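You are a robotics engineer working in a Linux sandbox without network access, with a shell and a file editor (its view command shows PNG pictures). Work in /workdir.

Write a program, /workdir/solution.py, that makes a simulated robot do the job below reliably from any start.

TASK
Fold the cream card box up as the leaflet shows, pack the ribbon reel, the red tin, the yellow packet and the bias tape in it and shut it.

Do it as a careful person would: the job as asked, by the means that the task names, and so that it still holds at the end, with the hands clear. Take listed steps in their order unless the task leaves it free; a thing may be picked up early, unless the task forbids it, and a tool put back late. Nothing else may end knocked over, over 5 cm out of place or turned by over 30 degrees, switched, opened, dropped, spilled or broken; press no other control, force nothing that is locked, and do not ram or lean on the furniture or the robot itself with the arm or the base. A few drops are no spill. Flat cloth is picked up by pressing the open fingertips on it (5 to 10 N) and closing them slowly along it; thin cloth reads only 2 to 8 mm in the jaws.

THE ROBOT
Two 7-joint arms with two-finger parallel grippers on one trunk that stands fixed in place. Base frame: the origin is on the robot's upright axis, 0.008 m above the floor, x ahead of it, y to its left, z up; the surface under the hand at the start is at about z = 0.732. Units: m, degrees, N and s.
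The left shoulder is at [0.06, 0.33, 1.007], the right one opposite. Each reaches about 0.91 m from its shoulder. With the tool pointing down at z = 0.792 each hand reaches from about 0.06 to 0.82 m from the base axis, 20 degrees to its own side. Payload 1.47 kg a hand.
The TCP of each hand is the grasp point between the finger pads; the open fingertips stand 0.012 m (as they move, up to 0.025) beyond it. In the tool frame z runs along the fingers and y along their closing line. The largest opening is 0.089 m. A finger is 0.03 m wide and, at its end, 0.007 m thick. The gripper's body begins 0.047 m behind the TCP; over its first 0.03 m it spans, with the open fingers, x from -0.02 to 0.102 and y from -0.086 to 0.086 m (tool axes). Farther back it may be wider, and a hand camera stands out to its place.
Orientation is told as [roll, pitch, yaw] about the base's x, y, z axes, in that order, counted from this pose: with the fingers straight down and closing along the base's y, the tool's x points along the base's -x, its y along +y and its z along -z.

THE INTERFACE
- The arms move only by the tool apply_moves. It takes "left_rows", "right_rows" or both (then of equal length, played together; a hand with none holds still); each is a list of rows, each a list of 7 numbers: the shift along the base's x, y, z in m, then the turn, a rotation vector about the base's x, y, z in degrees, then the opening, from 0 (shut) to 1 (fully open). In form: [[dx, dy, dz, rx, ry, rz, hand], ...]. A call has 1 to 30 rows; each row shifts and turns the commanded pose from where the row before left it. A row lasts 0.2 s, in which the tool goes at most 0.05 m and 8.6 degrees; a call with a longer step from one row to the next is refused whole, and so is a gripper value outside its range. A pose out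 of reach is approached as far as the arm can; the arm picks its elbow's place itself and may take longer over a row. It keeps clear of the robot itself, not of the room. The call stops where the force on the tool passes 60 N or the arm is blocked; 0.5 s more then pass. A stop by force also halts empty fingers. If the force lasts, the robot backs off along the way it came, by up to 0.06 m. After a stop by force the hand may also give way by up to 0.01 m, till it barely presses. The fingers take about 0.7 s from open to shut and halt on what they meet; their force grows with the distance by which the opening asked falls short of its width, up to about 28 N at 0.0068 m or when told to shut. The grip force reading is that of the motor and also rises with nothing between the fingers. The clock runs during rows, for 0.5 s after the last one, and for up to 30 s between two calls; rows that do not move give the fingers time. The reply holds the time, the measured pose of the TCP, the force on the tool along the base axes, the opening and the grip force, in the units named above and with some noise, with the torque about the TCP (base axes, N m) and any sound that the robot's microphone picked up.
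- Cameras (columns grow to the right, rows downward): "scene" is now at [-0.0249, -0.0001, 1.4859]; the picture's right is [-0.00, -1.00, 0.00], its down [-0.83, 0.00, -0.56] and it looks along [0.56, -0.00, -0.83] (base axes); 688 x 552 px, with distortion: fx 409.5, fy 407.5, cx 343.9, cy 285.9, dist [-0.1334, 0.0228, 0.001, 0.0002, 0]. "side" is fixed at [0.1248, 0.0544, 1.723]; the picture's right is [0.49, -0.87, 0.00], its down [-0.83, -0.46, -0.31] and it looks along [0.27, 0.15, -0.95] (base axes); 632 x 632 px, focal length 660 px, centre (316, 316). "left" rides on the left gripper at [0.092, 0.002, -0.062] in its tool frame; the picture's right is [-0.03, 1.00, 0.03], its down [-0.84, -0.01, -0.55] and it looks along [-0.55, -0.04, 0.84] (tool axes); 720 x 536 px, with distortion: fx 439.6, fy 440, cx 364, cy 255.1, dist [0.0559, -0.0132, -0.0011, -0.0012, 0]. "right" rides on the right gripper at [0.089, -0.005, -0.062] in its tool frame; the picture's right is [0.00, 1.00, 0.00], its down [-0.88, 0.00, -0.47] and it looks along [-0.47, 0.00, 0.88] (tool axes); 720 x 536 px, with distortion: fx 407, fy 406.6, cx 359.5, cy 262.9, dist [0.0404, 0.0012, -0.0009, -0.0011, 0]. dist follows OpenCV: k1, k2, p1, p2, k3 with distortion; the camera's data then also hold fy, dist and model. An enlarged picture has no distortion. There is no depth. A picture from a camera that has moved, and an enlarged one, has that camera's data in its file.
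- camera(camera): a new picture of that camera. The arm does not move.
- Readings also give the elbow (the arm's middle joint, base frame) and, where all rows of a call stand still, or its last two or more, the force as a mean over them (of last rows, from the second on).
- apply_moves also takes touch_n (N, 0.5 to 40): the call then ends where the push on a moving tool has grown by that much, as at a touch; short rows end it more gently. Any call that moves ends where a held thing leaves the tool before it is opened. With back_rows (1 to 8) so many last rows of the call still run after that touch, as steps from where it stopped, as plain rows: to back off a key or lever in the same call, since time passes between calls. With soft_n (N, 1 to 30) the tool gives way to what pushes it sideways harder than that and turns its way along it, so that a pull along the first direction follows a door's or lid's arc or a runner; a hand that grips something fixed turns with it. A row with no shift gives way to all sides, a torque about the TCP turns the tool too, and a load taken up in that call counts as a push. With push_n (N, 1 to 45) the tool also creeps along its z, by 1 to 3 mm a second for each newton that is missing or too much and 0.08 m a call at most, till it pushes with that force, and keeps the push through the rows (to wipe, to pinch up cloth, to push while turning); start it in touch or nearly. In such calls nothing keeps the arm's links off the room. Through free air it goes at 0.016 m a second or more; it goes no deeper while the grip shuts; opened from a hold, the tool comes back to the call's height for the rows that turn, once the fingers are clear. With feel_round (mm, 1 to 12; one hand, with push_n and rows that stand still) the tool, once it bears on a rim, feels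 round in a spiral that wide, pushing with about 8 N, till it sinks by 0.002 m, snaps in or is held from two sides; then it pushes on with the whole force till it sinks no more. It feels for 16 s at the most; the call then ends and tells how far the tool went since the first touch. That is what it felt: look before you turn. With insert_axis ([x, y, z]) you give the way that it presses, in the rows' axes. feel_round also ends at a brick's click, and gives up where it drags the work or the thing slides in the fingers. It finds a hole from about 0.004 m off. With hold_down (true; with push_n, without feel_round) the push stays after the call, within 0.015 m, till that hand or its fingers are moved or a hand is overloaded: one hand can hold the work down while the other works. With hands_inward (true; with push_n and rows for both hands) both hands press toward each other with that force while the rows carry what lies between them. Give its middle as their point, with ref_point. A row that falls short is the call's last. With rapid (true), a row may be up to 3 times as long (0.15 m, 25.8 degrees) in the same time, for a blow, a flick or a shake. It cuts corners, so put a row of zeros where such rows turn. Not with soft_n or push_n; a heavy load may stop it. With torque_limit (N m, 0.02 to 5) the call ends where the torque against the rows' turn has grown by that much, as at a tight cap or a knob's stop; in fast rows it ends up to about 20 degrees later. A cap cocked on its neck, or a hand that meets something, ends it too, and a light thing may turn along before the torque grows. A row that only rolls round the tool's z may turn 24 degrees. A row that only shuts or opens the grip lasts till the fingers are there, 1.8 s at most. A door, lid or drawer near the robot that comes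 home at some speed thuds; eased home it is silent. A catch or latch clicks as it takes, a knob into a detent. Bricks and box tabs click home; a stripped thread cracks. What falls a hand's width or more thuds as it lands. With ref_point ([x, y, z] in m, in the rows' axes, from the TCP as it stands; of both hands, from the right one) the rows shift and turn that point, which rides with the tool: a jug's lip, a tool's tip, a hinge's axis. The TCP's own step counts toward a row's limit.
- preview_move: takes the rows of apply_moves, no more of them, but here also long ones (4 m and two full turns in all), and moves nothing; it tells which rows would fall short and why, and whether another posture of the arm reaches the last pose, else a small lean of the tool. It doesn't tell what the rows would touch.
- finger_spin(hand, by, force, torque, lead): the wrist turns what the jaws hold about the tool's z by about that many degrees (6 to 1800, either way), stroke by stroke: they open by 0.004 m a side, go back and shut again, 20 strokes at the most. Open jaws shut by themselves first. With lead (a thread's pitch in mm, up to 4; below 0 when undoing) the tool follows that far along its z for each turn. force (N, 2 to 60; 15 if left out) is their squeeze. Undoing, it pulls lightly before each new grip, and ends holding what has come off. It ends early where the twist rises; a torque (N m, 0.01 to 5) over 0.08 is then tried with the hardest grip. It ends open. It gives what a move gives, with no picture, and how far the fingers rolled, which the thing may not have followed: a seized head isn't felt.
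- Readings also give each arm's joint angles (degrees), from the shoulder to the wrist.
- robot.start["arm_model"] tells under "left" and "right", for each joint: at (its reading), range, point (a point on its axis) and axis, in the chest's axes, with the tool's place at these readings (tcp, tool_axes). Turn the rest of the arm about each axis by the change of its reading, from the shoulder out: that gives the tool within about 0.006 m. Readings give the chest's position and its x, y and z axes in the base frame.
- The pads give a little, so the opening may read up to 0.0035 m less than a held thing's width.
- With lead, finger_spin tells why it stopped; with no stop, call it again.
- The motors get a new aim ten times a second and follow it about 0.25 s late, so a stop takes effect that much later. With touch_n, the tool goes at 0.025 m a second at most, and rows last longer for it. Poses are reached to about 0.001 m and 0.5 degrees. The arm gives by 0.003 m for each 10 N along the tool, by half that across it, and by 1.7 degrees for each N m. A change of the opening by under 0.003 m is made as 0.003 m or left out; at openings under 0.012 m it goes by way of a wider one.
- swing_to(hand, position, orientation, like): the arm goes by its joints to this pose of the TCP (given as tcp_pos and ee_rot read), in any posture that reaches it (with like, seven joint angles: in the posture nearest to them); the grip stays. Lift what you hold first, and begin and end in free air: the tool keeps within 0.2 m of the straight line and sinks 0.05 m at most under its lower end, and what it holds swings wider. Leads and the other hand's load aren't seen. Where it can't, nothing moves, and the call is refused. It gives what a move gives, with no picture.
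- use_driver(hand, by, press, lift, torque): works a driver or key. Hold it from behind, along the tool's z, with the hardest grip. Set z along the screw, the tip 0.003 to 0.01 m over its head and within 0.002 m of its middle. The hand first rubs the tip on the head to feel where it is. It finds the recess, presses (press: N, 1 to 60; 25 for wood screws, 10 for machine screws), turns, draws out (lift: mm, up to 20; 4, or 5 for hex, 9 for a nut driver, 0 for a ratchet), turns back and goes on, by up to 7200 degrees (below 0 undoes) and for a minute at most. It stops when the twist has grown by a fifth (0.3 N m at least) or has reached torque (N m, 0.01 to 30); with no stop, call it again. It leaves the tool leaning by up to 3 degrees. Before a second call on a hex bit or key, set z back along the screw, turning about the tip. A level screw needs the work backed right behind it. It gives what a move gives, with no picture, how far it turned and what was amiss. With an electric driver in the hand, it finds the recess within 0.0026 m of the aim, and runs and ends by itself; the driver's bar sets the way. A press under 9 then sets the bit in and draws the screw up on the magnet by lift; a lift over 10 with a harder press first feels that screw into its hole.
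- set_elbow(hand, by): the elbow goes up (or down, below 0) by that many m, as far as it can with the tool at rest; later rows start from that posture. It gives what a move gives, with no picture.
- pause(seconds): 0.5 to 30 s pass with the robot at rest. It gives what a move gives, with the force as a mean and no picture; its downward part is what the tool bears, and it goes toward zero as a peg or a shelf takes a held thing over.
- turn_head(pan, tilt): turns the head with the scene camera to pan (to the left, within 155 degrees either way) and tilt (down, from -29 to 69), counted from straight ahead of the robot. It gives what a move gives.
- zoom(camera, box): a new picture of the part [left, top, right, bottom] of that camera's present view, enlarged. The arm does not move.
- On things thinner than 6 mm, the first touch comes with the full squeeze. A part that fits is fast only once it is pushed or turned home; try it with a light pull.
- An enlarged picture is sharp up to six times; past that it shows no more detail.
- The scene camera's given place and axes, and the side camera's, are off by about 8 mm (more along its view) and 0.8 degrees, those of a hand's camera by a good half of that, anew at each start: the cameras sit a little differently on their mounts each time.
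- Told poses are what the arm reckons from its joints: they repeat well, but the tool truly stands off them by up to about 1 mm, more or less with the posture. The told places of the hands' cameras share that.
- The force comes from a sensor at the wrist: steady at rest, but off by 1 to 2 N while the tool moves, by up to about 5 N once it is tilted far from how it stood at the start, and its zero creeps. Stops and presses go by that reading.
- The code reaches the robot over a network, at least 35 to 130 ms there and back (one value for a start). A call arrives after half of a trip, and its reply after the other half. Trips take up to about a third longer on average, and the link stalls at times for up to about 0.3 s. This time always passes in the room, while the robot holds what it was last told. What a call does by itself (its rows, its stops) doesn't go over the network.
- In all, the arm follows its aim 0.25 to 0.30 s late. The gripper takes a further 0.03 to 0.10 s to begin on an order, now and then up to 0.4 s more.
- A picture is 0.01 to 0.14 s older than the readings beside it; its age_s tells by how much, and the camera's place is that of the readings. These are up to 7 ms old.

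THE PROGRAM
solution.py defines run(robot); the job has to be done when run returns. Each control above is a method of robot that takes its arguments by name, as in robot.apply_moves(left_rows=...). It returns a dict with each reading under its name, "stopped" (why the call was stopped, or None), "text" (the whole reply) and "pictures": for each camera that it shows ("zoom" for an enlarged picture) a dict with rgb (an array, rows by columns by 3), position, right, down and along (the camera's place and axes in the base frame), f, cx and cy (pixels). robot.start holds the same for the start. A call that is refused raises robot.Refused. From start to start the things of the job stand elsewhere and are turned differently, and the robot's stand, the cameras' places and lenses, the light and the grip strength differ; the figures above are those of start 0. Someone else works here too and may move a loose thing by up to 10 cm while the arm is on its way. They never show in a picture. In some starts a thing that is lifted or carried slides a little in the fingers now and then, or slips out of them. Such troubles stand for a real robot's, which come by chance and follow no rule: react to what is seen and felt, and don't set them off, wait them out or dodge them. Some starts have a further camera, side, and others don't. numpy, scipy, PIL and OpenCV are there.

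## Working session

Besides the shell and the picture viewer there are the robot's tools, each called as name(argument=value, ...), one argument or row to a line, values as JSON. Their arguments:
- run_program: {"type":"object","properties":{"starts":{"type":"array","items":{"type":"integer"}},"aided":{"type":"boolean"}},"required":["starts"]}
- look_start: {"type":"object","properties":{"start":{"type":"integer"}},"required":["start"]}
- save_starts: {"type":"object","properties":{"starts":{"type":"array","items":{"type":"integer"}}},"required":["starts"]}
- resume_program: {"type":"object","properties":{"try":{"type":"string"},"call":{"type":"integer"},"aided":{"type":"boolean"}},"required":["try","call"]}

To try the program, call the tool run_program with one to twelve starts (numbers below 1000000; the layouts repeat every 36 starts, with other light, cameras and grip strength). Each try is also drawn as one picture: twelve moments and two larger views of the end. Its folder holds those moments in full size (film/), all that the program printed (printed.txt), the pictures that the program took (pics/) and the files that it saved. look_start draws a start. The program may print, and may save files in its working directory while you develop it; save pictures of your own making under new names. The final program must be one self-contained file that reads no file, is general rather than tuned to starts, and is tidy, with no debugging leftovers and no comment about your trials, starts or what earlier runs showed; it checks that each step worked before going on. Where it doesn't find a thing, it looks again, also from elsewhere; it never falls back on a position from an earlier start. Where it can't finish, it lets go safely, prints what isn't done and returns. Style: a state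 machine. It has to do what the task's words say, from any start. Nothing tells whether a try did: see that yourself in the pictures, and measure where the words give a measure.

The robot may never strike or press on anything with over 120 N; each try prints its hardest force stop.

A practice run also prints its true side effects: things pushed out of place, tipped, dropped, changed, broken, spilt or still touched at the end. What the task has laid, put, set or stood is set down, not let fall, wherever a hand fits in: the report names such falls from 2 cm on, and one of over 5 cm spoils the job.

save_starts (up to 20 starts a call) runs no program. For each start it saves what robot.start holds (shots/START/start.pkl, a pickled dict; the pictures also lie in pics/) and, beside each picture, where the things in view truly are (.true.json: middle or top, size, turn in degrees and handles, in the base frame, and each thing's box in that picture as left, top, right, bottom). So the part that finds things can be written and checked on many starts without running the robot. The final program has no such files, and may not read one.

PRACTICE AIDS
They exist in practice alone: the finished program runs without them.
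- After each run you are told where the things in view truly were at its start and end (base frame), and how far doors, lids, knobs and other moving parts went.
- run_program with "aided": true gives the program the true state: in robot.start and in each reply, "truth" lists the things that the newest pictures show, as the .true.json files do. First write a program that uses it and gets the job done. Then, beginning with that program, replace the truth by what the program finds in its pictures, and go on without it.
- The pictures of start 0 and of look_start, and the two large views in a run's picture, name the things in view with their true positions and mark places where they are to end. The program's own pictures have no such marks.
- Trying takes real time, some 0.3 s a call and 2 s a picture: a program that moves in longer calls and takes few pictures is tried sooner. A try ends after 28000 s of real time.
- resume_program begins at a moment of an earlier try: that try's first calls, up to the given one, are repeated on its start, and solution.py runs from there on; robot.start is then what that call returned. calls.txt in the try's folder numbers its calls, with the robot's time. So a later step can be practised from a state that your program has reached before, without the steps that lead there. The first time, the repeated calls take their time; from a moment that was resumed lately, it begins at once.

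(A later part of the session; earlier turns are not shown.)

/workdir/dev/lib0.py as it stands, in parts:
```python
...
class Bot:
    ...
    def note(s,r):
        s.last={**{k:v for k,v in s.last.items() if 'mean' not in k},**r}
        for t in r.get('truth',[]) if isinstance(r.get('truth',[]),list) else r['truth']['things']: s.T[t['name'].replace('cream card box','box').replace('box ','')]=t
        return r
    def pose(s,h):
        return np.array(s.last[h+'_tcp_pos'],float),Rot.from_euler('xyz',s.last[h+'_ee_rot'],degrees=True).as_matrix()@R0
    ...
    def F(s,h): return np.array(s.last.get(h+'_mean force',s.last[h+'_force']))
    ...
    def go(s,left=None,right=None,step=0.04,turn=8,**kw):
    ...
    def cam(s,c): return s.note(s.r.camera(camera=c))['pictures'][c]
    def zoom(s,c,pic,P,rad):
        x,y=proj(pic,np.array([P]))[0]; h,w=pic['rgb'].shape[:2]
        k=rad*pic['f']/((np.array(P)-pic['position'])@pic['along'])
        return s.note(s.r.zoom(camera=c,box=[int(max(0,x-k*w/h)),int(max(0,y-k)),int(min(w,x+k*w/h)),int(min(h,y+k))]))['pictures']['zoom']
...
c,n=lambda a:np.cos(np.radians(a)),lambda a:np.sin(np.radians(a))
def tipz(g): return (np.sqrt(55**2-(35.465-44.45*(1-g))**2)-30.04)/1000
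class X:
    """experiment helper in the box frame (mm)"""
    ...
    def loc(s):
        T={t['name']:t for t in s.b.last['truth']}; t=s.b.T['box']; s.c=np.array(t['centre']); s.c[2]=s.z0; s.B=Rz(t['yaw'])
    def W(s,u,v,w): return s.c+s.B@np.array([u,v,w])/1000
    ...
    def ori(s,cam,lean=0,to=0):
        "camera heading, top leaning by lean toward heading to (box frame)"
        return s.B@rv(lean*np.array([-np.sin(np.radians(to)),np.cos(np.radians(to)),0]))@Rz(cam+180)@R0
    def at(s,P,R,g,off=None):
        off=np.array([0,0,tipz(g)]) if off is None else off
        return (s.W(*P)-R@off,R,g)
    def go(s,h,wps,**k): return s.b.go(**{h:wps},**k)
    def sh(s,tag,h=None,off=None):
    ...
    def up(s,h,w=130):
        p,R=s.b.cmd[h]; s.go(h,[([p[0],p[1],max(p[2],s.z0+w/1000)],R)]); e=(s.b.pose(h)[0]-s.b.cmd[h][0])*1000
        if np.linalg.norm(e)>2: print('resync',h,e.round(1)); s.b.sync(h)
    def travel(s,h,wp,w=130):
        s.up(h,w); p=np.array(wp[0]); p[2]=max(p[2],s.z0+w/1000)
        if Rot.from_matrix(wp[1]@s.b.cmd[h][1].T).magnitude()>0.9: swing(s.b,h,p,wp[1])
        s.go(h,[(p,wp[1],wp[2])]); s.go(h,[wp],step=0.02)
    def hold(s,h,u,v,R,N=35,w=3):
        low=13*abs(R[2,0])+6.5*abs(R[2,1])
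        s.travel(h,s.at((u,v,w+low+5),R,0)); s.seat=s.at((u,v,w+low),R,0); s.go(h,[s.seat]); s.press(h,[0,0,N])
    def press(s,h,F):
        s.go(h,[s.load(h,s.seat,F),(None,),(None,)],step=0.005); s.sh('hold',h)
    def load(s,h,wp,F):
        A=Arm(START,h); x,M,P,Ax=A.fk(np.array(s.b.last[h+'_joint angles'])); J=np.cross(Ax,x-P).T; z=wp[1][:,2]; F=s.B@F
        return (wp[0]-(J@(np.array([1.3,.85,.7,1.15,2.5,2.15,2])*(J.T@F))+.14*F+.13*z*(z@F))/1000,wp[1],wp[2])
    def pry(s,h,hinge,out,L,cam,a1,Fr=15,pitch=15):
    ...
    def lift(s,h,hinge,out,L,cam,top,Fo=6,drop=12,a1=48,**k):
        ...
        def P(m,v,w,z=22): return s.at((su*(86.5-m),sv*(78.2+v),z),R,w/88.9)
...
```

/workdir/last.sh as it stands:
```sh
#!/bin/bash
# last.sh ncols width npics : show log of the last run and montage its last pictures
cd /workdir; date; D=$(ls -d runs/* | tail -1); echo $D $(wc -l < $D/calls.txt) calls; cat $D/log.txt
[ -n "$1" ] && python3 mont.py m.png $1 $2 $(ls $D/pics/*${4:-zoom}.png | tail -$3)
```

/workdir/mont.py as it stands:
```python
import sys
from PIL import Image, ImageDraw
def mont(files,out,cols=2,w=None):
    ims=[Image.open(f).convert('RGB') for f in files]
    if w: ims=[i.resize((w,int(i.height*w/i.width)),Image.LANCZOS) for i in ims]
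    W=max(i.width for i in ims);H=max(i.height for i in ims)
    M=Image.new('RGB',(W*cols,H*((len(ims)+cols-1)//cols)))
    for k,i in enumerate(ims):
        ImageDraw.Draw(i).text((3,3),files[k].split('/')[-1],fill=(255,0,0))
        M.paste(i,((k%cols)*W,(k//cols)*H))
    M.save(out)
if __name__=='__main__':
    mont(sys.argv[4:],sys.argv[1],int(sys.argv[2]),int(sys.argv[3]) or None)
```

```bash
cd /workdir
cat > dev/e22.py <<'E'
def close(x,robot):
    b=x.b
    def look():
        pic=b.cam('scene'); b.zoom('scene',pic,x.W(0,10,60),0.15)
    RR=x.ori(-90,20,-90); x.hold('right',0,-66,RR,N=22,w=55); b.cam('side')
    h='left'; sg=np.sign(x.ori(0)[:,1]@x.B[:,1]); off=np.array([0,-sg*.051,.012]); back=np.array([0,sg*.0445,.012])
    E=lambda v,z,l=20:x.at((0,v,z),x.ori(0,l,90),1,off)
    def flap(B,L,F=52,r=20): return (81.6+52.9*c(B)+153.2*c(B+L)+r*c(B+L+F)+1.5*n(B+L+F),1.5+52.9*n(B)+153.2*n(B+L)+r*n(B+L+F)-1.5*c(B+L+F))
    x.travel(h,E(335,14)); x.go(h,[E(312,14)]+[E(*flap(B,min(B,12))) for B in (2,5,10,15,20,25,30)]); x.sh('30',h,off)
    x.go(h,[E(*flap(B,13)) for B in range(35,91,5)]+[(None,)]*3); x.sh('90',h,off); look()
    x.go(h,[E(*flap(90,L),10) for L in (18,23,28)]+[(None,)]*3); x.sh('28',h,off)
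    x.press('right',[0,0,0]); x.go('right',[x.at((0,-68,68),RR,0),x.at((0,-220,90),x.ori(-90),0)]); x.sh('alone',h,off)
    x.go(h,[E(*flap(89,L,50,20-(L-28)*.7),10) for L in range(32,57,4)]+[(None,)]*3); x.sh('56',h,off)
    lid=lambda s,e:(86-s*c(e)+1.5*n(e),54.2+s*n(e)+1.5*c(e))
    x.go(h,[E(*lid(150,33),10),E(*lid(80,28),10)],step=0.01); x.sh('slid',h,off)
    K=lambda l:x.at((0,88,46),x.ori(0,l,90),1,back)
    x.go(h,[x.at((0,100,44),x.ori(0,27,90),1,back),K(28)]+[(None,)]*3,step=0.01); x.sh('straddle',h,back); look()
    g='right'; C=lambda v,z:x.at((0,v-15,z),x.ori(-90),0)
    x.go(g,[C(-108,84)]); x.go(g,[C(-98,82),C(-84,66)]+[(None,)]*2,step=0.005); x.sh('tuck',g)
    x.go(g,[C(-70,58)]+[(None,)]*2,step=0.005); x.sh('tuck',g); look()
    for l in (22,16): x.go(h,[K(l)]+[(None,)]*2,turn=2); x.sh('lower',h,back)
    x.go(g,[C(-150,70)]); x.sh('away',h,back); look()
    x.go(h,[x.at((0,100,60),x.ori(0,16,90),1,back)]); x.up(h,150); x.sh('free'); x.travel(h,E(200,150,0))
    x.travel(g,C(-58,110)); x.go(g,[C(-58,66)]+[(None,)]*3,step=0.01); x.sh('down',g)
    x.go(g,[x.load(g,C(-58,56),[0,0,6])]+[(None,)]*3,step=0.005); x.sh('down',g); x.go(g,[C(-58,58),C(-58,100),C(-200,130)])
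    x.sh('free'); look(); b.note(robot.pause(seconds=30)); look(); x.sh('later')
def run(robot):
    x=X(robot,0.7325); b=x.b; b.cam('side'); x.loc()
    if PRE: pre(x,robot)
    x.loc(); close(x,robot)
def pre(x,robot):
    b=x.b
    p,R=b.pose('left'); b.cmd['left']=(p+np.array([-11.1,5,-17.6])/1000,R)
    x.go('left',[(p+[0,0,.002],R)],step=0.005); x.up('left')
    x.travel('left',x.at((0,200,130),x.ori(90),1)); x.loc()
    h='right'; R=x.ori(0); P=lambda v,z,w:x.at((0,v,z),R,w/88.9)
    x.travel(h,P(-78,35,40)); x.go(h,[P(-78,35,8)]*4)
    x.go(h,[P(-178,35,8)],step=0.015); x.go(h,[P(-178,35,40)]*3+[P(-178,130,40)]); b.cam('side'); x.loc()
    x.hold('right',0,168,x.ori(-90,25,-90),N=38); b.cam('side')
    for su in (1,-1):
        x.press('right',[-6*su,0,38]); x.loc(); x.lift('left',(su*82.2,238),90-90*su,45,90,151,Fo=None)
    x.press('right',[0,0,0]); x.travel('left',x.at((0,300,130),x.ori(90),1)); x.up('right',20); x.loc()
    R=x.ori(-90,25,-90); x.seat=x.at((0,146,8.5),R,0); x.go('right',[x.at((0,146,15),R,0),x.seat]); x.press('right',[0,-6,38]); b.cam('side'); x.loc()
    h='left'; L=45; drop=12
    tip,off=x.pry(h,(0,287.7),90,L,0,48,pitch=0)
    x.go(h,[tip(L+5,L*n(18)-drop)])
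    x.go(h,[tip((L-6)*c(a),(L-6)*n(a)-drop+2) for a in (20,30,40)]); x.sh('40',h,off)
    x.go(h,[tip(L*c(a)-3,1.5+L*n(a)-drop) for a in range(50,91,10)]); x.sh('90',h,off)
    x.go(h,[tip(45,35)]); x.sh('off'); x.up(h,90)
    x.press('right',[0,0,0]); x.up('right'); x.sh('free')
E
(cat dev/lib0.py dev/e22.py; echo "PRE=1") > solution.py
```

```text
(no output)
```

resume_program(
  try="034_start58",
  call=133,
  aided=true,
)

```text
start 58: the program ran to its end; ended at 462 s after 118 calls; force stops 0; side effects: notions box flap is still touched; picture: runs/041_start58/film.png
truly, at the start (base frame, m): cream card box middle [0.445, 0.124, 0.734], turned -7.0 degrees; ribbon reel middle [0.332, -0.173, 0.742], turned -69.0 degrees; cream card box inside top [0.445, 0.126, 0.736], turned -7.0 degrees; red tin middle [0.593, -0.119, 0.741], turned 35.0 degrees; yellow packet middle [0.392, -0.145, 0.741], turned -53.0 degrees; bias tape middle [0.491, -0.148, 0.741], turned -74.0 degrees; cream card box back wall middle [0.457, 0.231, 0.734], turned to -0.0 degrees (shut 90.0, open 0.0); cream card box left side middle [0.332, 0.137, 0.734], turned to -0.0 degrees (shut 90.0, open 0.0); cream card box right side middle [0.557, 0.111, 0.734], turned to -0.0 degrees (shut 90.0, open 0.0); cream card box front wall middle [0.432, 0.016, 0.734], turned to -0.0 degrees (shut 90.0, open 0.0); cream card box left back ear middle [0.345, 0.244, 0.734], turned to 0.0 degrees (shut 90.0, open 0.0); cream card box right back ear middle [0.569, 0.218, 0.734], turned to 0.0 degrees (shut 90.0, open 0.0); cream card box wall top middle [0.429, -0.013, 0.734], turned to -0.0 degrees (shut 90.0, open 0.0); cream card box left front ear middle [0.32,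 0.03, 0.734], turned to -0.0 degrees (shut 90.0, open 0.0); cream card box right front ear middle [0.545, 0.004, 0.734], turned to -0.0 degrees (shut 90.0, open 0.0); cream card box inner wall middle [0.426, -0.043, 0.734], turned to -0.0 degrees (shut 90.0, open 0.0)
truly, at the end (base frame, m): cream card box middle [0.458, 0.28, 0.734], turned -11.0 degrees; ribbon reel middle [0.332, -0.173, 0.742], turned -69.0 degrees; cream card box inside top [0.459, 0.282, 0.736], turned -11.0 degrees; red tin middle [0.593, -0.119, 0.741], turned 35.0 degrees; yellow packet middle [0.392, -0.145, 0.741], turned -53.0 degrees; bias tape middle [0.491, -0.148, 0.741], turned -74.0 degrees; cream card box lid flap middle [0.448, 0.23, 0.882], turned to 41.5 degrees (shut 90.0, open 0.0); cream card box lid middle [0.464, 0.309, 0.835], turned to 58.9 degrees (shut 90.0, open 0.0); cream card box left lid wing middle [0.381, 0.31, 0.821], turned to 89.5 degrees (shut 90.0, open 0.0); cream card box right lid wing middle [0.541, 0.278, 0.821], turned to 91.6 degrees (shut 90.0, open 0.0); cream card box wall top middle [0.443, 0.203, 0.787], turned to 84.4 degrees (shut 90.0, open 0.0); cream card box inner wall middle [0.444, 0.207, 0.762], turned to 94.7 degrees (shut 90.0, open 0.0); cream card box front wall middle [0.442, 0.2, 0.761], turned to 89.5 degrees (shut 90.0, open 0.0); cream card box left front ear middle [0.387, 0.215, 0.761], turned to 89.6 degrees (shut 90.0, open 0.0); cream card box left side middle [0.373, 0.297, 0.761], turned to 89.1 degrees (shut 90.0, open 0.0); cream card box right side middle [0.544, 0.263, 0.761], turned to 89.1 degrees (shut 90.0, open 0.0)
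truly, parts that move: cream card box back wall turns from 90 (shut) to 0 (open) degrees: -0 at the start, -0.1 to 90.5 on the way, 90.5 at the end; cream card box left side turns from 90 (shut) to 0 (open) degrees: -0 at the start, -0 to 89.1 on the way, 89.1 at the end; cream card box right side turns from 90 (shut) to 0 (open) degrees: -0 at the start, -0 to 89.1 on the way, 89.1 at the end; cream card box front wall turns from 90 (shut) to 0 (open) degrees: -0 at the start, -0 to 90.4 on the way, 89.5 at the end; cream card box left back ear turns from 90 (shut) to 0 (open) degrees: 0 at the start, 0 to 91.2 on the way, 91.1 at the end; cream card box right back ear turns from 90 (shut) to 0 (open) degrees: 0 at the start, 0 to 91.4 on the way, 91.3 at the end; cream card box wall top turns from 90 (shut) to 0 (open) degrees: -0 at the start, -0 to 85.9 on the way, 84.4 at the end; cream card box left front ear turns from 90 (shut) to 0 (open) degrees: -0 at the start, -0 to 90 on the way, 89.6 at the end
```

```bash
cd /workdir && ./last.sh 3 450 6 | cut -c1-150 | grep -vE "^(hold|in|lifted|40) "
```

```text
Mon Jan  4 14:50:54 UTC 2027
runs/041_start58 251 calls
resync left [ 1. -2.  0.]
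off [133. 238.3 14.1] F[ 0.27 -0.57 0.6 ] Wr=18
90 [ 80.5 237.3 34.3] F[ 3.99 -2.13 -1.6 ] Wr=89 box [3. 1. 1.] -5 0
over [ 52.2 237.2 18.1] F[ 0.65 -2.29 4.51] Wr=155
rest Wr=92
off [-132.9 237.8 14.3] F[-0.15 -0.62 0.5 ] Wl=16
90 [-80.1 236.7 33.6] F[-3.91 -3.55 0.3 ] Wl=86 box [-1. -0. 1.] -7 0
over [-52.3 237.2 19. ] F[-0.75 -2.95 4.7 ] Wl=151
rest Wl=90
off [ 0.2 339.4 15.2] F[-0.15 -1.23 0.5 ] Fl=19
90 [ 0. 286.4 35.2] F[0.44 2.17 0.4 ] Fl=92
off Fl=44
free T=84 box [-1. -1. 1.] -7 0
30 [ -0.3 241.7 150.5] F[0.25 0.43 0.4 ] F=90 L=15 Fl=67 box [1. 0. 2.] -6 1
90 [ 0.1 29.8 213.9] F[ 0.75 -0.69 1.76] F=90 L=16 Fl=64 box [1. 0. 1.] -6 0
28 [ 0.8 -9.4 195.3] F[ 0.69 -1.37 2.41] L=23 Fl=70
alone [ 0.7 -9.3 195. ] F[-0.15 -1.23 2. ] B=90 box [1. 1. 1.] -7 0
56 [ 0.3 -43.5 143.6] F[-0.08 -1.15 1.3 ] L=51 Fl=57 box [ 1. 24. 1.] -7 0
slid [ 0.4 16. 92.8] F[ 0.06 -1.3 1.9 ] L=75 Fl=45 box [ 0. 106. 1.] -7 0
straddle [ 2. 88.6 49.6] F[-0.57 0.2 8.22] L=87 Fl=26 box [ 3. 76. 1.] -7 0
tuck [ -0.3 -98.9 66.2] F[-0.22 0.18 -0.9 ]
tuck [ -0.6 -85.1 58. ] F[-0.01 0.1 -0.88]
lower [ 1.8 88.5 49.2] F[-0.77 0.43 7.78] box [ 2. 75. 1.] -7 0
lower [ 2.1 88.1 49.3] F[-1.11 0.27 7.38] box [ 2. 74. 1.] -7 0
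away [ 2.2 88.1 49.2] F[-0.98 0.59 7.6 ]
free L=60 Fl=36 box [ 1. 85. 1.] -6 0
down [ -0. -72.8 66. ] F[ 0.2 0.09 -0.58] L=59 Fl=42 box [ 8. 272. 1.] -11 0
down [ -1.5 -74.7 52.2] F[-0.18 0.1 -0.35]
free box [ 8. 273. 1.] -11 0
later
```

View /workdir/m.png

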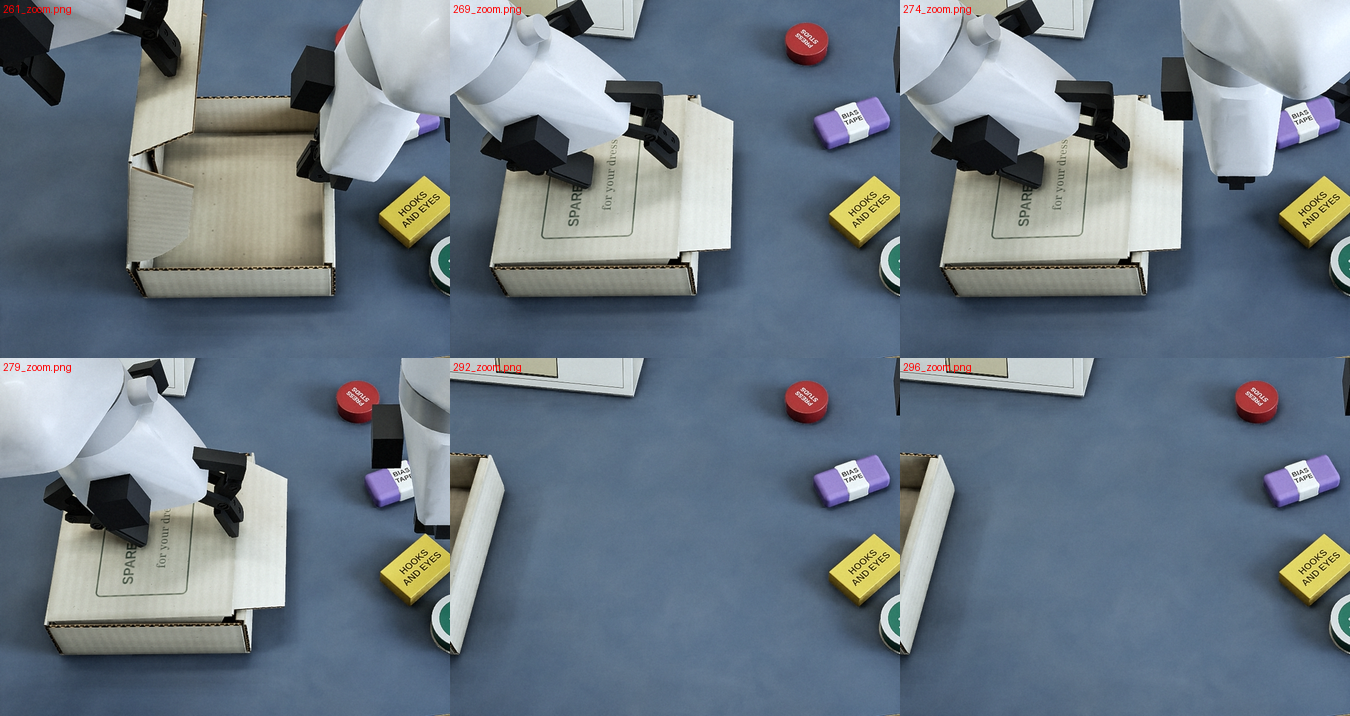

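```bash
cd /workdir
grep -n "" runs/041_start58/calls.txt | sed -n 196,222p | cut -d: -f2 | tr '\n' ';'
python3 - <<'E'
e=open('dev/e22.py').read()
a=e.index("    x.go(h,[E(*flap(B,13))"); z=e.index("    K=lambda l")
e=e[:a]+'''    x.go(h,[E(*flap(B,15,60,18)) for B in range(35,91,5)]+[(None,)]*3); x.sh('90',h,off)
    arc=lambda r,e:(82-r*c(e),54.4+r*n(e))
    x.go(h,[E(*arc(164,e)) for e in (65,60,55)]+[(None,)]*3); x.sh('28',h,off); look()
    g='right'; x.press(g,[0,0,0]); x.go(g,[x.at((0,-68,68),RR,0),x.at((0,-200,120),RR,0)]); x.sh('alone',h,off)
    x.go(h,[E(*arc(164,e)) for e in range(50,19,-5)]+[(None,)]*3); x.sh('low',h,off)
    ed=np.array([0.015*np.sign(RR[:,0]@x.B[:,1]),0,tipz(0)]); D=lambda v,z:x.at((0,v,z),RR,0,ed)
    x.go(g,[D(-125,105),D(-92,105)]); x.go(g,[D(-92,86)]+[(None,)]*2,step=0.005); x.sh('taken',g,ed); look()
    x.go(h,[E(-60,135),E(30,120,27)])
'''+e[z:]
e=e.replace("x.at((0,100,44),x.ori(0,27,90),1,back),K(28)]","x.at((0,112,46),x.ori(0,28,90),1,back),K(28)]")
e=e.replace("x.go(g,[C(-108,84)]);","x.go(g,[D(-92,120)],step=0.01); x.sh('given',h,back); x.go(g,[D(-130,120),C(-125,84)]);")
e=e.replace("x.sh('free'); x.travel(h,E(200,150,0))","x.sh('free'); x.travel(h,E(200,250,0),250)\n    if b.T['lid']['now']<75: return")
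open('dev/e22.py','w').write(e)
E
(cat dev/lib0.py dev/e22.py; echo "PRE=0") > solution.py
```

```text
196 363.3 s apply_moves;197 364.3 s apply_moves;198 365.1 s apply_moves;199 366.3 s apply_moves;200 367.9 s apply_moves;201 368.9 s apply_moves;202 370.1 s apply_moves;203 372.4 s apply_moves;204 373.8 s apply_moves;205 375.4 s apply_moves;206 377.2 s apply_moves;207 378.4 s apply_moves;208 379.2 s apply_moves;209 380.8 s apply_moves;210 380.9 s camera;211 381.7 s apply_moves;212 382.9 s apply_moves;213 384.9 s apply_moves;214 387.1 s apply_moves;215 390.7 s apply_moves;216 390.8 s camera;217 390.8 s zoom;218 392.9 s apply_moves;219 394.5 s apply_moves;220 396.1 s apply_moves;221 398.7 s apply_moves;222 401.1 s apply_moves;
```

resume_program(
  try="041_start58",
  call=204,
  aided=true,
)

```text
start 58: the program ran to its end; ended at 427 s after 42 calls; force stops 0; side effects: none; picture: runs/042_start58/film.png
truly, at the start (base frame, m): cream card box middle [0.445, 0.124, 0.734], turned -7.0 degrees; ribbon reel middle [0.332, -0.173, 0.742], turned -69.0 degrees; cream card box inside top [0.445, 0.126, 0.736], turned -7.0 degrees; red tin middle [0.593, -0.119, 0.741], turned 35.0 degrees; yellow packet middle [0.392, -0.145, 0.741], turned -53.0 degrees; bias tape middle [0.491, -0.148, 0.741], turned -74.0 degrees; cream card box back wall middle [0.457, 0.231, 0.734], turned to -0.0 degrees (shut 90.0, open 0.0); cream card box left side middle [0.332, 0.137, 0.734], turned to -0.0 degrees (shut 90.0, open 0.0); cream card box right side middle [0.557, 0.111, 0.734], turned to -0.0 degrees (shut 90.0, open 0.0); cream card box front wall middle [0.432, 0.016, 0.734], turned to -0.0 degrees (shut 90.0, open 0.0); cream card box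 left back ear middle [0.345, 0.244, 0.734], turned to 0.0 degrees (shut 90.0, open 0.0); cream card box right back ear middle [0.569, 0.218, 0.734], turned to 0.0 degrees (shut 90.0, open 0.0); cream card box wall top middle [0.429, -0.013, 0.734], turned to -0.0 degrees (shut 90.0, open 0.0); cream card box left front ear middle [0.32, 0.03, 0.734], turned to -0.0 degrees (shut 90.0, open 0.0); cream card box right front ear middle [0.545, 0.004, 0.734], turned to -0.0 degrees (shut 90.0, open 0.0); cream card box inner wall middle [0.426, -0.043, 0.734], turned to -0.0 degrees (shut 90.0, open 0.0)
truly, at the end (base frame, m): cream card box middle [0.405, -0.076, 0.734], turned -6.0 degrees; ribbon reel middle [0.331, -0.179, 0.742], turned -69.0 degrees; cream card box inside top [0.405, -0.074, 0.736], turned -6.0 degrees; red tin middle [0.593, -0.119, 0.741], turned 35.0 degrees; yellow packet middle [0.392, -0.191, 0.741], turned -41.0 degrees; bias tape middle [0.497, -0.204, 0.741], turned -70.0 degrees; cream card box wall top middle [0.396, -0.154, 0.787], turned to 84.9 degrees (shut 90.0, open 0.0); cream card box inner wall middle [0.396, -0.15, 0.762], turned to 94.3 degrees (shut 90.0, open 0.0); cream card box front wall middle [0.395, -0.157, 0.761], turned to 89.5 degrees (shut 90.0, open 0.0); cream card box left front ear middle [0.339, -0.148, 0.761], turned to 89.6 degrees (shut 90.0, open 0.0); cream card box right side middle [0.491, -0.086, 0.761], turned to 89.0 degrees (shut 90.0, open 0.0); cream card box left side middle [0.318, -0.066, 0.761], turned to 89.0 degrees (shut 90.0, open 0.0); cream card box right back ear middle [0.471, -0.004, 0.761], turned to 89.0 degrees (shut 90.0, open 0.0); cream card box left back ear middle [0.356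, 0.009, 0.761], turned to 89.0 degrees (shut 90.0, open 0.0); cream card box right lid wing middle [0.496, 0.007, 0.854], turned to 91.3 degrees (shut 90.0, open 0.0); cream card box back wall middle [0.416, 0.022, 0.754], turned to 49.2 degrees (shut 90.0, open 0.0)
truly, parts that move: cream card box back wall turns from 90 (shut) to 0 (open) degrees: -0 at the start, -0.1 to 90.5 on the way, 49.2 at the end; cream card box left side turns from 90 (shut) to 0 (open) degrees: -0 at the start, -0 to 89.1 on the way, 89 at the end; cream card box right side turns from 90 (shut) to 0 (open) degrees: -0 at the start, -0 to 89.1 on the way, 89 at the end; cream card box front wall turns from 90 (shut) to 0 (open) degrees: -0 at the start, -0 to 90.5 on the way, 89.5 at the end; cream card box left back ear turns from 90 (shut) to 0 (open) degrees: 0 at the start, 0 to 91.2 on the way, 89 at the end; cream card box right back ear turns from 90 (shut) to 0 (open) degrees: 0 at the start, 0 to 91.4 on the way, 89 at the end; cream card box wall top turns from 90 (shut) to 0 (open) degrees: -0 at the start, -0 to 85.9 on the way, 84.9 at the end; cream card box left front ear turns from 90 (shut) to 0 (open) degrees: -0 at the start, -0 to 90 on the way, 89.6 at the end
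```

```bash
cd /workdir && ./last.sh 4 380 7 | cut -c1-150
```

```text
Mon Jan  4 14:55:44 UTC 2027
runs/042_start58 246 calls
hold [ 1.2 -65.3 60.9] F[-0.38 0.02 22.96] Sr=89 Sl=89 EFl=90 F=90 T=84 I=95 Wr=92 Wl=90 Fl=44 box [1. 0. 1.] -6 0
30 [ -0. 242. 150.3] F[0.55 0.47 0.3 ] F=90 L=16 Fl=68 box [1. 0. 3.] -6 1
90 [ 0.3 25. 209.4] F[ 0.94 -0.8 1.94] F=90 L=22 Fl=64 box [1. 0. 1.] -6 0
28 [ 0.3 -12.1 189.1] F[ 0.98 -1.83 2.8 ] L=34 Fl=69
hold [ 0.7 -65.5 61.3] F[-0.17 0.81 3.2 ] L=35
alone [ -0.1 -11.7 189.1] F[-0.34 -1.35 1.9 ] EBr=91 EBl=91 B=84 L=36 Fl=63 box [1. 3. 1.] -7 0
low [ -0.6 -71.9 111. ] F[ 0.15 -0.95 1.53] L=73 Fl=45 box [-0. 12. 1.] -7 0
taken [ 0.7 -91.7 86.3] F[ 0.11 0.25 -0.71]
straddle [ 0.2 88.4 46.5] F[0.3 0.77 2.57] EBr=89 EBl=89 B=86 L=67 Fl=46 box [-0. -8. 1.] -7 0
given [ 0.2 88.1 47.1] F[-0.37 0.56 4.3 ] B=84 Fl=10
tuck [ -0. -100.4 65.1] F[ 0.69 -5.15 -0.52] Fl=55 box [-0. 2. 1.] -7 0
tuck [ 0.1 -88.7 56.8] F[ 1.47 -7.18 -0.28] L=66 Fl=77 box [-0. 2. 1.] -8 0
lower [ 3.8 90.4 55. ] F[-3.7 6.88 18.01] Fl=79 box [2. 0. 1.] -8 0
lower [ 5.1 86.9 60.1] F[-7.31 6.23 27.8 ] box [3. 0. 1.] -8 0
away [ 0. 89. 46.1] F[-0.31 -0.74 1.4 ] B=90 L=77 Fl=29 box [-1. -5. 1.] -7 0
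free L=46 box [ -1. -87. 1.] -6 0
```

View /workdir/m.png

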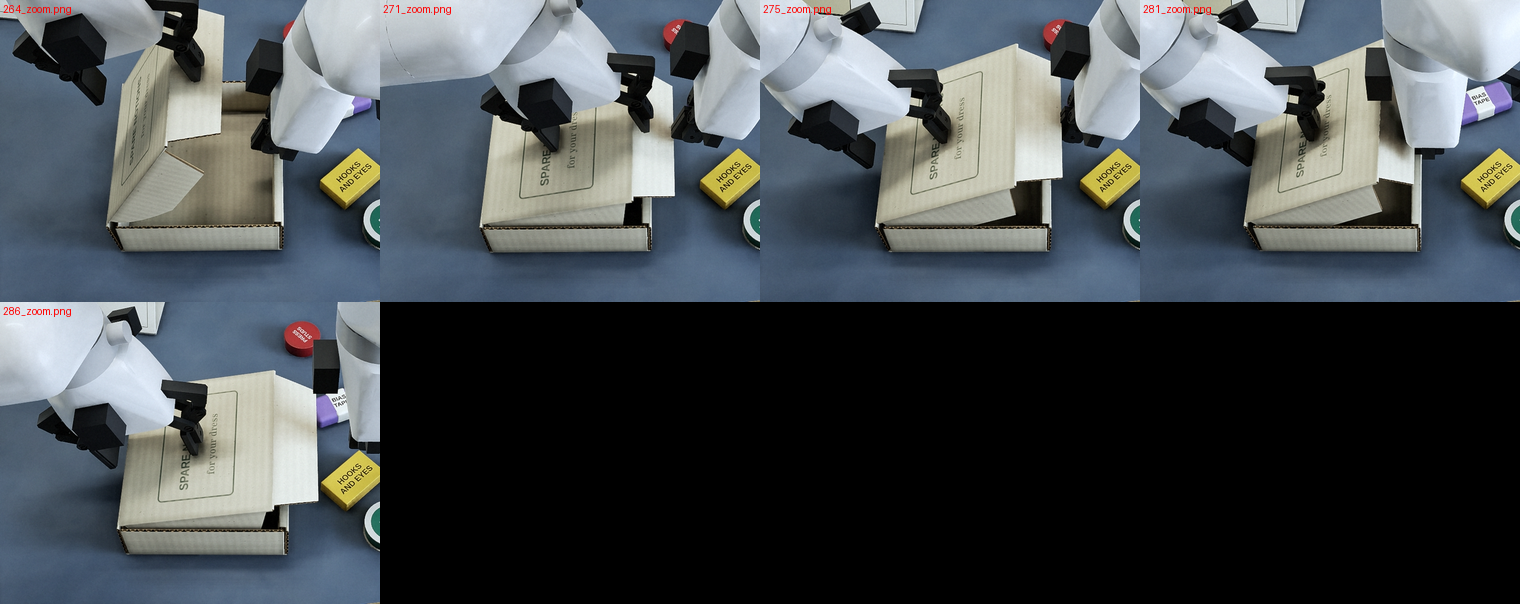

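```bash
cd /workdir && python3 mont.py m.png 2 700 runs/042_start58/pics/275_zoom.png runs/042_start58/pics/281_zoom.png
```

```text
(no output)
```

View /workdir/m.png

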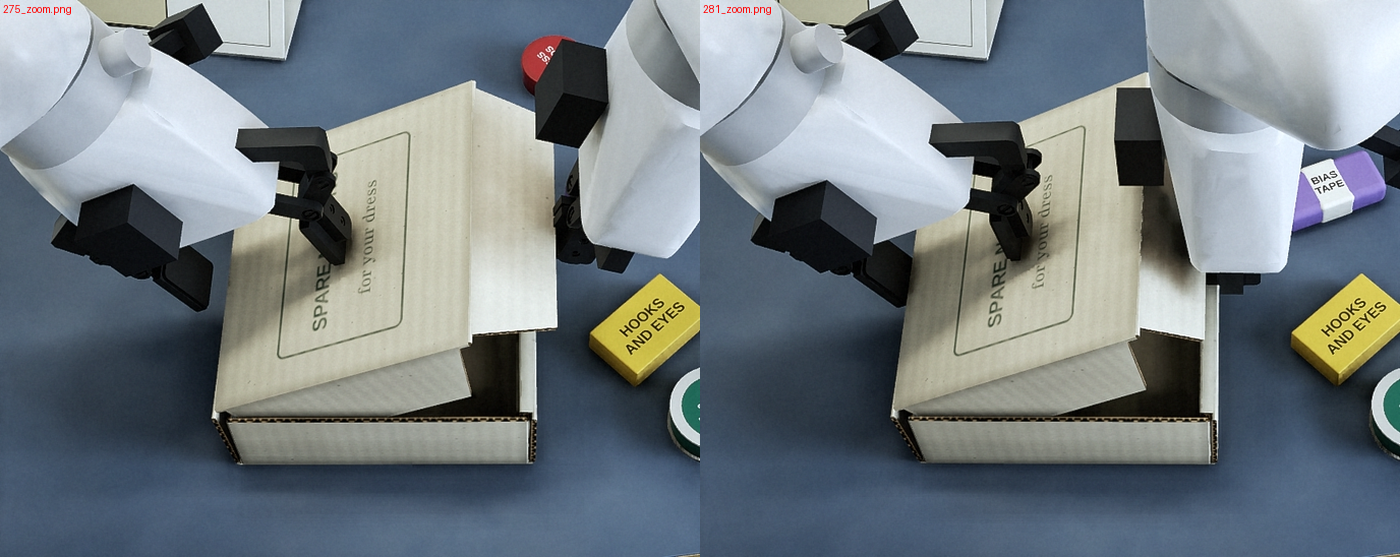

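```bash
cd /workdir
python3 - <<'E'
e=open('dev/e22.py').read()
e=e.replace("RR=x.ori(-90,20,-90); x.hold('right',0,-66,RR,N=22,w=55)","RR=x.ori(-90,38,-90); x.hold('right',0,-67,RR,N=22,w=57)")
a=e.index("    x.go(h,[E(*flap(B,15,60,18))"); z=e.index("    x.go(g,[C(-150,70)])")
e=e[:a]+'''    x.go(h,[E(*flap(B,15,60,18)) for B in range(35,86,5)]+[(None,)]*3); x.sh('85',h,off)
    big=lambda r,a:E(81.6+r*c(a),1.5+r*n(a),25)
    x.go(h,[big(215,a) for a in range(100,29,-10)]+[big(177,30)]); x.sh('back',h,off)
    x.go(h,[big(177,a) for a in range(35,101,5)]); x.sh('100',h,off)
    lid=lambda s,e,p=82:E(p-s*c(e)+1.5*n(e),54.3+s*n(e)+1.5*c(e),25)
    x.go(h,[lid(s,e) for s,e in ((115,72),(104,66),(93,60),(84,54),(84,50),(84,46),(84,42),(84,38))]+[(None,)]*3); x.sh('38',h,off); look()
    g='right'; x.press(g,[0,0,0]); x.go(g,[x.at((0,-69,72),RR,0),x.at((0,-150,72),RR,0)]); x.sh('alone',h,off)
    K=lambda l:x.at((0,92,44),x.ori(0,l,90),1,back)
    x.go(h,[lid(84,32,85),lid(85,26,88),K(25)]+[(None,)]*3,step=0.005); x.sh('straddle',h,back); look()
    C=lambda v,z:x.at((0,v-15,z),x.ori(-90),0)
    x.go(g,[C(-120,68)]); x.go(g,[C(-98,68),C(-80,58)]+[(None,)]*2,step=0.005); x.sh('tuck',g)
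    x.go(g,[C(-64,58)]+[(None,)]*2,step=0.005); x.sh('tuck',g); x.sh('left',h,back); look()
    for l in (21,17,13): x.go(h,[K(l)]+[(None,)]*2,turn=2); x.sh('lower',h,back)
'''+e[z:]
e=e.replace("x.go(h,[x.at((0,100,60),x.ori(0,16,90),1,back)]); x.up(h,150)","x.go(h,[x.at((0,100,60),x.ori(0,16,90),1,back),E(120,150)])")
open('dev/e22.py','w').write(e)
E
(cat dev/lib0.py dev/e22.py; echo "PRE=0") > solution.py
```

```text
(no output)
```

resume_program(
  try="041_start58",
  call=204,
  aided=true,
)

```text
start 58: the program ran to its end; ended at 425 s after 37 calls; force stops 0; side effects: none; picture: runs/043_start58/film.png
truly, at the start (base frame, m): cream card box middle [0.445, 0.124, 0.734], turned -7.0 degrees; ribbon reel middle [0.332, -0.173, 0.742], turned -69.0 degrees; cream card box inside top [0.445, 0.126, 0.736], turned -7.0 degrees; red tin middle [0.593, -0.119, 0.741], turned 35.0 degrees; yellow packet middle [0.392, -0.145, 0.741], turned -53.0 degrees; bias tape middle [0.491, -0.148, 0.741], turned -74.0 degrees; cream card box back wall middle [0.457, 0.231, 0.734], turned to -0.0 degrees (shut 90.0, open 0.0); cream card box left side middle [0.332, 0.137, 0.734], turned to -0.0 degrees (shut 90.0, open 0.0); cream card box right side middle [0.557, 0.111, 0.734], turned to -0.0 degrees (shut 90.0, open 0.0); cream card box front wall middle [0.432, 0.016, 0.734], turned to -0.0 degrees (shut 90.0, open 0.0); cream card box left back ear middle [0.345, 0.244, 0.734], turned to 0.0 degrees (shut 90.0, open 0.0); cream card box right back ear middle [0.569, 0.218, 0.734], turned to 0.0 degrees (shut 90.0, open 0.0); cream card box wall top middle [0.429, -0.013, 0.734], turned to -0.0 degrees (shut 90.0, open 0.0); cream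 card box left front ear middle [0.32, 0.03, 0.734], turned to -0.0 degrees (shut 90.0, open 0.0); cream card box right front ear middle [0.545, 0.004, 0.734], turned to -0.0 degrees (shut 90.0, open 0.0); cream card box inner wall middle [0.426, -0.043, 0.734], turned to -0.0 degrees (shut 90.0, open 0.0)
truly, at the end (base frame, m): cream card box middle [0.419, 0.034, 0.734], turned -7.0 degrees; ribbon reel middle [0.332, -0.173, 0.742], turned -69.0 degrees; cream card box inside top [0.419, 0.036, 0.736], turned -7.0 degrees; red tin middle [0.593, -0.119, 0.741], turned 35.0 degrees; yellow packet middle [0.392, -0.145, 0.741], turned -53.0 degrees; bias tape middle [0.491, -0.148, 0.741], turned -74.0 degrees; cream card box wall top middle [0.409, -0.044, 0.787], turned to 85.5 degrees (shut 90.0, open 0.0); cream card box lid flap middle [0.437, 0.175, 0.907], turned to 67.6 degrees (shut 90.0, open 0.0); cream card box front wall middle [0.409, -0.047, 0.761], turned to 89.5 degrees (shut 90.0, open 0.0); cream card box inner wall middle [0.41, -0.04, 0.762], turned to 93.7 degrees (shut 90.0, open 0.0); cream card box left front ear middle [0.352, -0.036, 0.761], turned to 89.6 degrees (shut 90.0, open 0.0); cream card box lid middle [0.438, 0.18, 0.82], turned to 68.2 degrees (shut 90.0, open 0.0); cream card box right lid wing middle [0.516, 0.151, 0.827], turned to 91.8 degrees (shut 90.0, open 0.0); cream card box left lid wing middle [0.354, 0.171, 0.827], turned to 89.5 degrees (shut 90.0, open 0.0); cream card box right side middle [0.505, 0.023, 0.761], turned to 89.1 degrees (shut 90.0, open 0.0); cream card box left side middle [0.333, 0.045, 0.761], turned to 89.1 degrees (shut 90.0, open 0.0)
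truly, parts that move: cream card box back wall turns from 90 (shut) to 0 (open) degrees: -0 at the start, -0.1 to 54.9 on the way, 9.1 at the end; cream card box left side turns from 90 (shut) to 0 (open) degrees: -0 at the start, -0 to 89.1 on the way, 89.1 at the end; cream card box right side turns from 90 (shut) to 0 (open) degrees: -0 at the start, -0 to 89.1 on the way, 89.1 at the end; cream card box front wall turns from 90 (shut) to 0 (open) degrees: -0 at the start, -0 to 90.5 on the way, 89.5 at the end; cream card box left back ear turns from 90 (shut) to 0 (open) degrees: 0 at the start, 0 to 154.3 on the way, 91.6 at the end; cream card box right back ear turns from 90 (shut) to 0 (open) degrees: 0 at the start, 0 to 152.5 on the way, 91.7 at the end; cream card box wall top turns from 90 (shut) to 0 (open) degrees: -0 at the start, -0 to 85.6 on the way, 85.5 at the end; cream card box left front ear turns from 90 (shut) to 0 (open) degrees: -0 at the start, -0 to 90.2 on the way, 89.6 at the end
```

```bash
cd /workdir && ./last.sh 3 420 6 | cut -c1-150
```

```text
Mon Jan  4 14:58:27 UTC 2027
runs/043_start58 241 calls
hold [ 1.1 -66.7 65.1] F[ 0.3 -0.41 19.21] Sr=89 Sl=89 EBr=91 EBl=91 T=84 I=95 Wr=92 Wl=90 Fl=44 box [1. 0. 1.] -7 0
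30 [ -0.2 241.6 150.6] F[0.82 0.71 0.4 ] F=90 L=15 Fl=69 box [1. 0. 3.] -6 2
85 [ -0.5 43.4 213.5] F[ 0.9 -0.48 1.77] F=90 L=26 Fl=64 box [1. 0. 1.] -6 0
back [ -0.7 237.5 90.1] F[-0.21 1.69 1.8 ] L=11 Fl=124 box [ 1. -1. 1.] -6 0
100 [ -0.2 50.9 175.3] F[0.47 0.26 1.2 ] F=90 B=55 L=19 Fl=82 box [ 1. -1. 1.] -7 0
38 [ 1.6 19.4 112.5] F[-3.69 5.09 18.19] EBr=127 EBl=128 T=86 I=94 B=-0 L=107 Wr=98 Wl=97 Fl=67 box [ 2. -5. 1.] -7 0
hold [ 0.1 -66.9 65.4] F[-0.1 -0.02 -0.18] EFl=90 EBr=124 EBl=126 F=90 box [ 3. -7. 1.] -7 0
alone [ 2.7 17.8 113.8] F[-1.83 2.6 17.9 ] L=106 box [ 3. -8. 1.] -7 0
straddle [11.9 92.6 75.5] F[-3.73 7.53 55.74] EBr=126 EBl=127 L=107 Wr=99 Wl=98 box [ 11. -20. 1.] -8 0
tuck [ 0.2 -95.5 57.9] F[ 0.01 0.04 -0.79] box [ 10. -20. 1.] -8 0
tuck [ 0.3 -79.2 58.5] F[ 0.04 0.5 -0.73]
left [12. 92.3 75.6] F[-3.3 5. 55.38]
lower [11.6 88.2 74.1] F[ 2.01 -4.75 49.16] EBr=135 EBl=137 L=111 Wr=101 Wl=100 box [ 11. -20. 1.] -7 0
lower [10.6 88.6 71.8] F[ 0.17 -8.25 44.23] EBr=144 EBl=146 L=115 Wr=103 Wl=102 Fl=68 box [ 10. -13. 1.] -8 0
lower [ 9.9 89.7 69.4] F[ 0.4 -5.99 38.67] EBr=152 EBl=154 L=120 box [10. -7. 1.] -7 0
away [ 9.8 89.6 69.2] F[ 1.11 -7.42 37.4 ] box [10. -6. 1.] -7 0
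  TEXT stopped in row 5 (left hand): the held thing left the tool; the commanded pose is now the measured one
free EBr=92 EBl=92 B=9 L=75 Wr=92 Wl=90 Fl=70 box [-1. 24. 1.] -7 0
```

View /workdir/m.png

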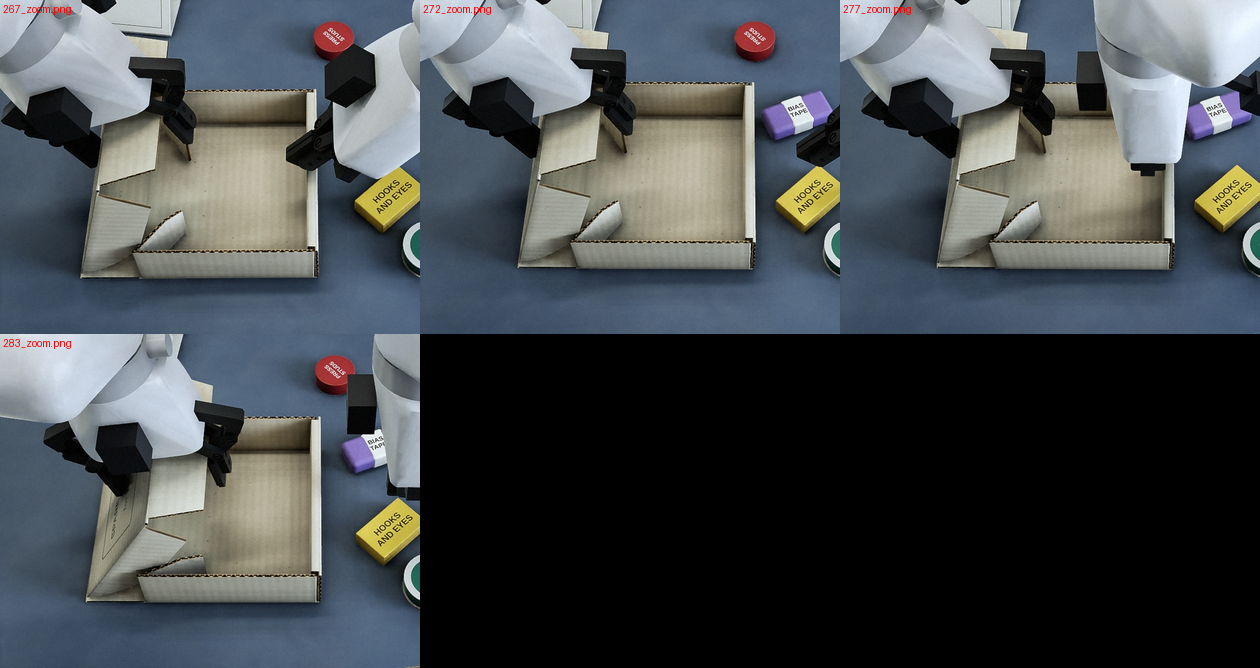

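```bash
cd /workdir
python3 - <<'E'
e=open('dev/e22.py').read()
a=e.index("    big=lambda"); z=e.index("    g='right'; x.press(g")
e=e[:a]+'''    arc=lambda r,e,l:E(82-r*c(e),54.4+r*n(e),l)
    x.go(h,[arc(164,e,l) for e,l in((70,27),(65,34),(60,41),(56,48),(53,55))]+[(None,)]*2); x.sh('lean',h,off); look()
    x.go(h,[arc(134,52,53)]+[(None,)],step=0.01); x.sh('slid',h,off)
    lid=lambda s,e,p=82,l=25:E(p-s*c(e)+1.5*n(e),54.3+s*n(e)+1.5*c(e),l)
    x.go(h,[lid(s,e,82,l) for s,e,l in ((128,50,45),(114,49,38),(100,47,31),(84,45,25),(84,42,25),(84,38,25))]+[(None,)]*3); x.sh('38',h,off); look()
    if np.linalg.norm(b.F(h))>8: return
'''+e[z:]
open('dev/e22.py','w').write(e)
E
(cat dev/lib0.py dev/e22.py; echo "PRE=0") > solution.py
```

```text
(no output)
```

resume_program(
  try="041_start58",
  call=204,
  aided=true,
)

```text
start 58: the program ran to its end; ended at 461 s after 50 calls; force stops 0; side effects: none; picture: runs/044_start58/film.png
truly, at the start (base frame, m): cream card box middle [0.445, 0.124, 0.734], turned -7.0 degrees; ribbon reel middle [0.332, -0.173, 0.742], turned -69.0 degrees; cream card box inside top [0.445, 0.126, 0.736], turned -7.0 degrees; red tin middle [0.593, -0.119, 0.741], turned 35.0 degrees; yellow packet middle [0.392, -0.145, 0.741], turned -53.0 degrees; bias tape middle [0.491, -0.148, 0.741], turned -74.0 degrees; cream card box back wall middle [0.457, 0.231, 0.734], turned to -0.0 degrees (shut 90.0, open 0.0); cream card box left side middle [0.332, 0.137, 0.734], turned to -0.0 degrees (shut 90.0, open 0.0); cream card box right side middle [0.557, 0.111, 0.734], turned to -0.0 degrees (shut 90.0, open 0.0); cream card box front wall middle [0.432, 0.016, 0.734], turned to -0.0 degrees (shut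 90.0, open 0.0); cream card box left back ear middle [0.345, 0.244, 0.734], turned to 0.0 degrees (shut 90.0, open 0.0); cream card box right back ear middle [0.569, 0.218, 0.734], turned to 0.0 degrees (shut 90.0, open 0.0); cream card box wall top middle [0.429, -0.013, 0.734], turned to -0.0 degrees (shut 90.0, open 0.0); cream card box left front ear middle [0.32, 0.03, 0.734], turned to -0.0 degrees (shut 90.0, open 0.0); cream card box right front ear middle [0.545, 0.004, 0.734], turned to -0.0 degrees (shut 90.0, open 0.0); cream card box inner wall middle [0.426, -0.043, 0.734], turned to -0.0 degrees (shut 90.0, open 0.0)
truly, at the end (base frame, m): cream card box middle [0.416, 0.001, 0.734], turned -7.0 degrees; ribbon reel middle [0.332, -0.173, 0.742], turned -69.0 degrees; cream card box inside top [0.416, 0.003, 0.736], turned -7.0 degrees; red tin middle [0.593, -0.119, 0.741], turned 35.0 degrees; yellow packet middle [0.392, -0.145, 0.741], turned -53.0 degrees; bias tape middle [0.491, -0.148, 0.741], turned -74.0 degrees; cream card box wall top middle [0.406, -0.076, 0.787], turned to 84.8 degrees (shut 90.0, open 0.0); cream card box front wall middle [0.405, -0.08, 0.761], turned to 89.5 degrees (shut 90.0, open 0.0); cream card box inner wall middle [0.406, -0.073, 0.762], turned to 94.6 degrees (shut 90.0, open 0.0); cream card box lid flap middle [0.407, -0.068, 0.765], turned to 87.2 degrees (shut 90.0, open 0.0); cream card box left front ear middle [0.349, -0.069, 0.761], turned to 89.6 degrees (shut 90.0, open 0.0); cream card box lid middle [0.417, 0.009, 0.787], turned to 92.2 degrees (shut 90.0, open 0.0); cream card box right lid wing middle [0.497, -0.005, 0.767], turned to 91.3 degrees (shut 90.0, open 0.0); cream card box left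 lid wing middle [0.335, 0.016, 0.767], turned to 89.3 degrees (shut 90.0, open 0.0); cream card box right side middle [0.502, -0.01, 0.761], turned to 89.3 degrees (shut 90.0, open 0.0); cream card box left side middle [0.33, 0.013, 0.761], turned to 89.3 degrees (shut 90.0, open 0.0)
truly, parts that move: cream card box back wall turns from 90 (shut) to 0 (open) degrees: -0 at the start, -0 to 90.5 on the way, 87.1 at the end; cream card box left side turns from 90 (shut) to 0 (open) degrees: -0 at the start, -0 to 89.3 on the way, 89.3 at the end; cream card box right side turns from 90 (shut) to 0 (open) degrees: -0 at the start, -0 to 89.3 on the way, 89.3 at the end; cream card box front wall turns from 90 (shut) to 0 (open) degrees: -0 at the start, -0 to 90.4 on the way, 89.5 at the end; cream card box left back ear turns from 90 (shut) to 0 (open) degrees: 0 at the start, 0 to 91.1 on the way, 89.4 at the end; cream card box right back ear turns from 90 (shut) to 0 (open) degrees: 0 at the start, 0 to 91.3 on the way, 89.4 at the end; cream card box wall top turns from 90 (shut) to 0 (open) degrees: -0 at the start, -0 to 84.8 on the way, 84.8 at the end; cream card box left front ear turns from 90 (shut) to 0 (open) degrees: -0 at the start, -0 to 89.6 on the way, 89.6 at the end
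```

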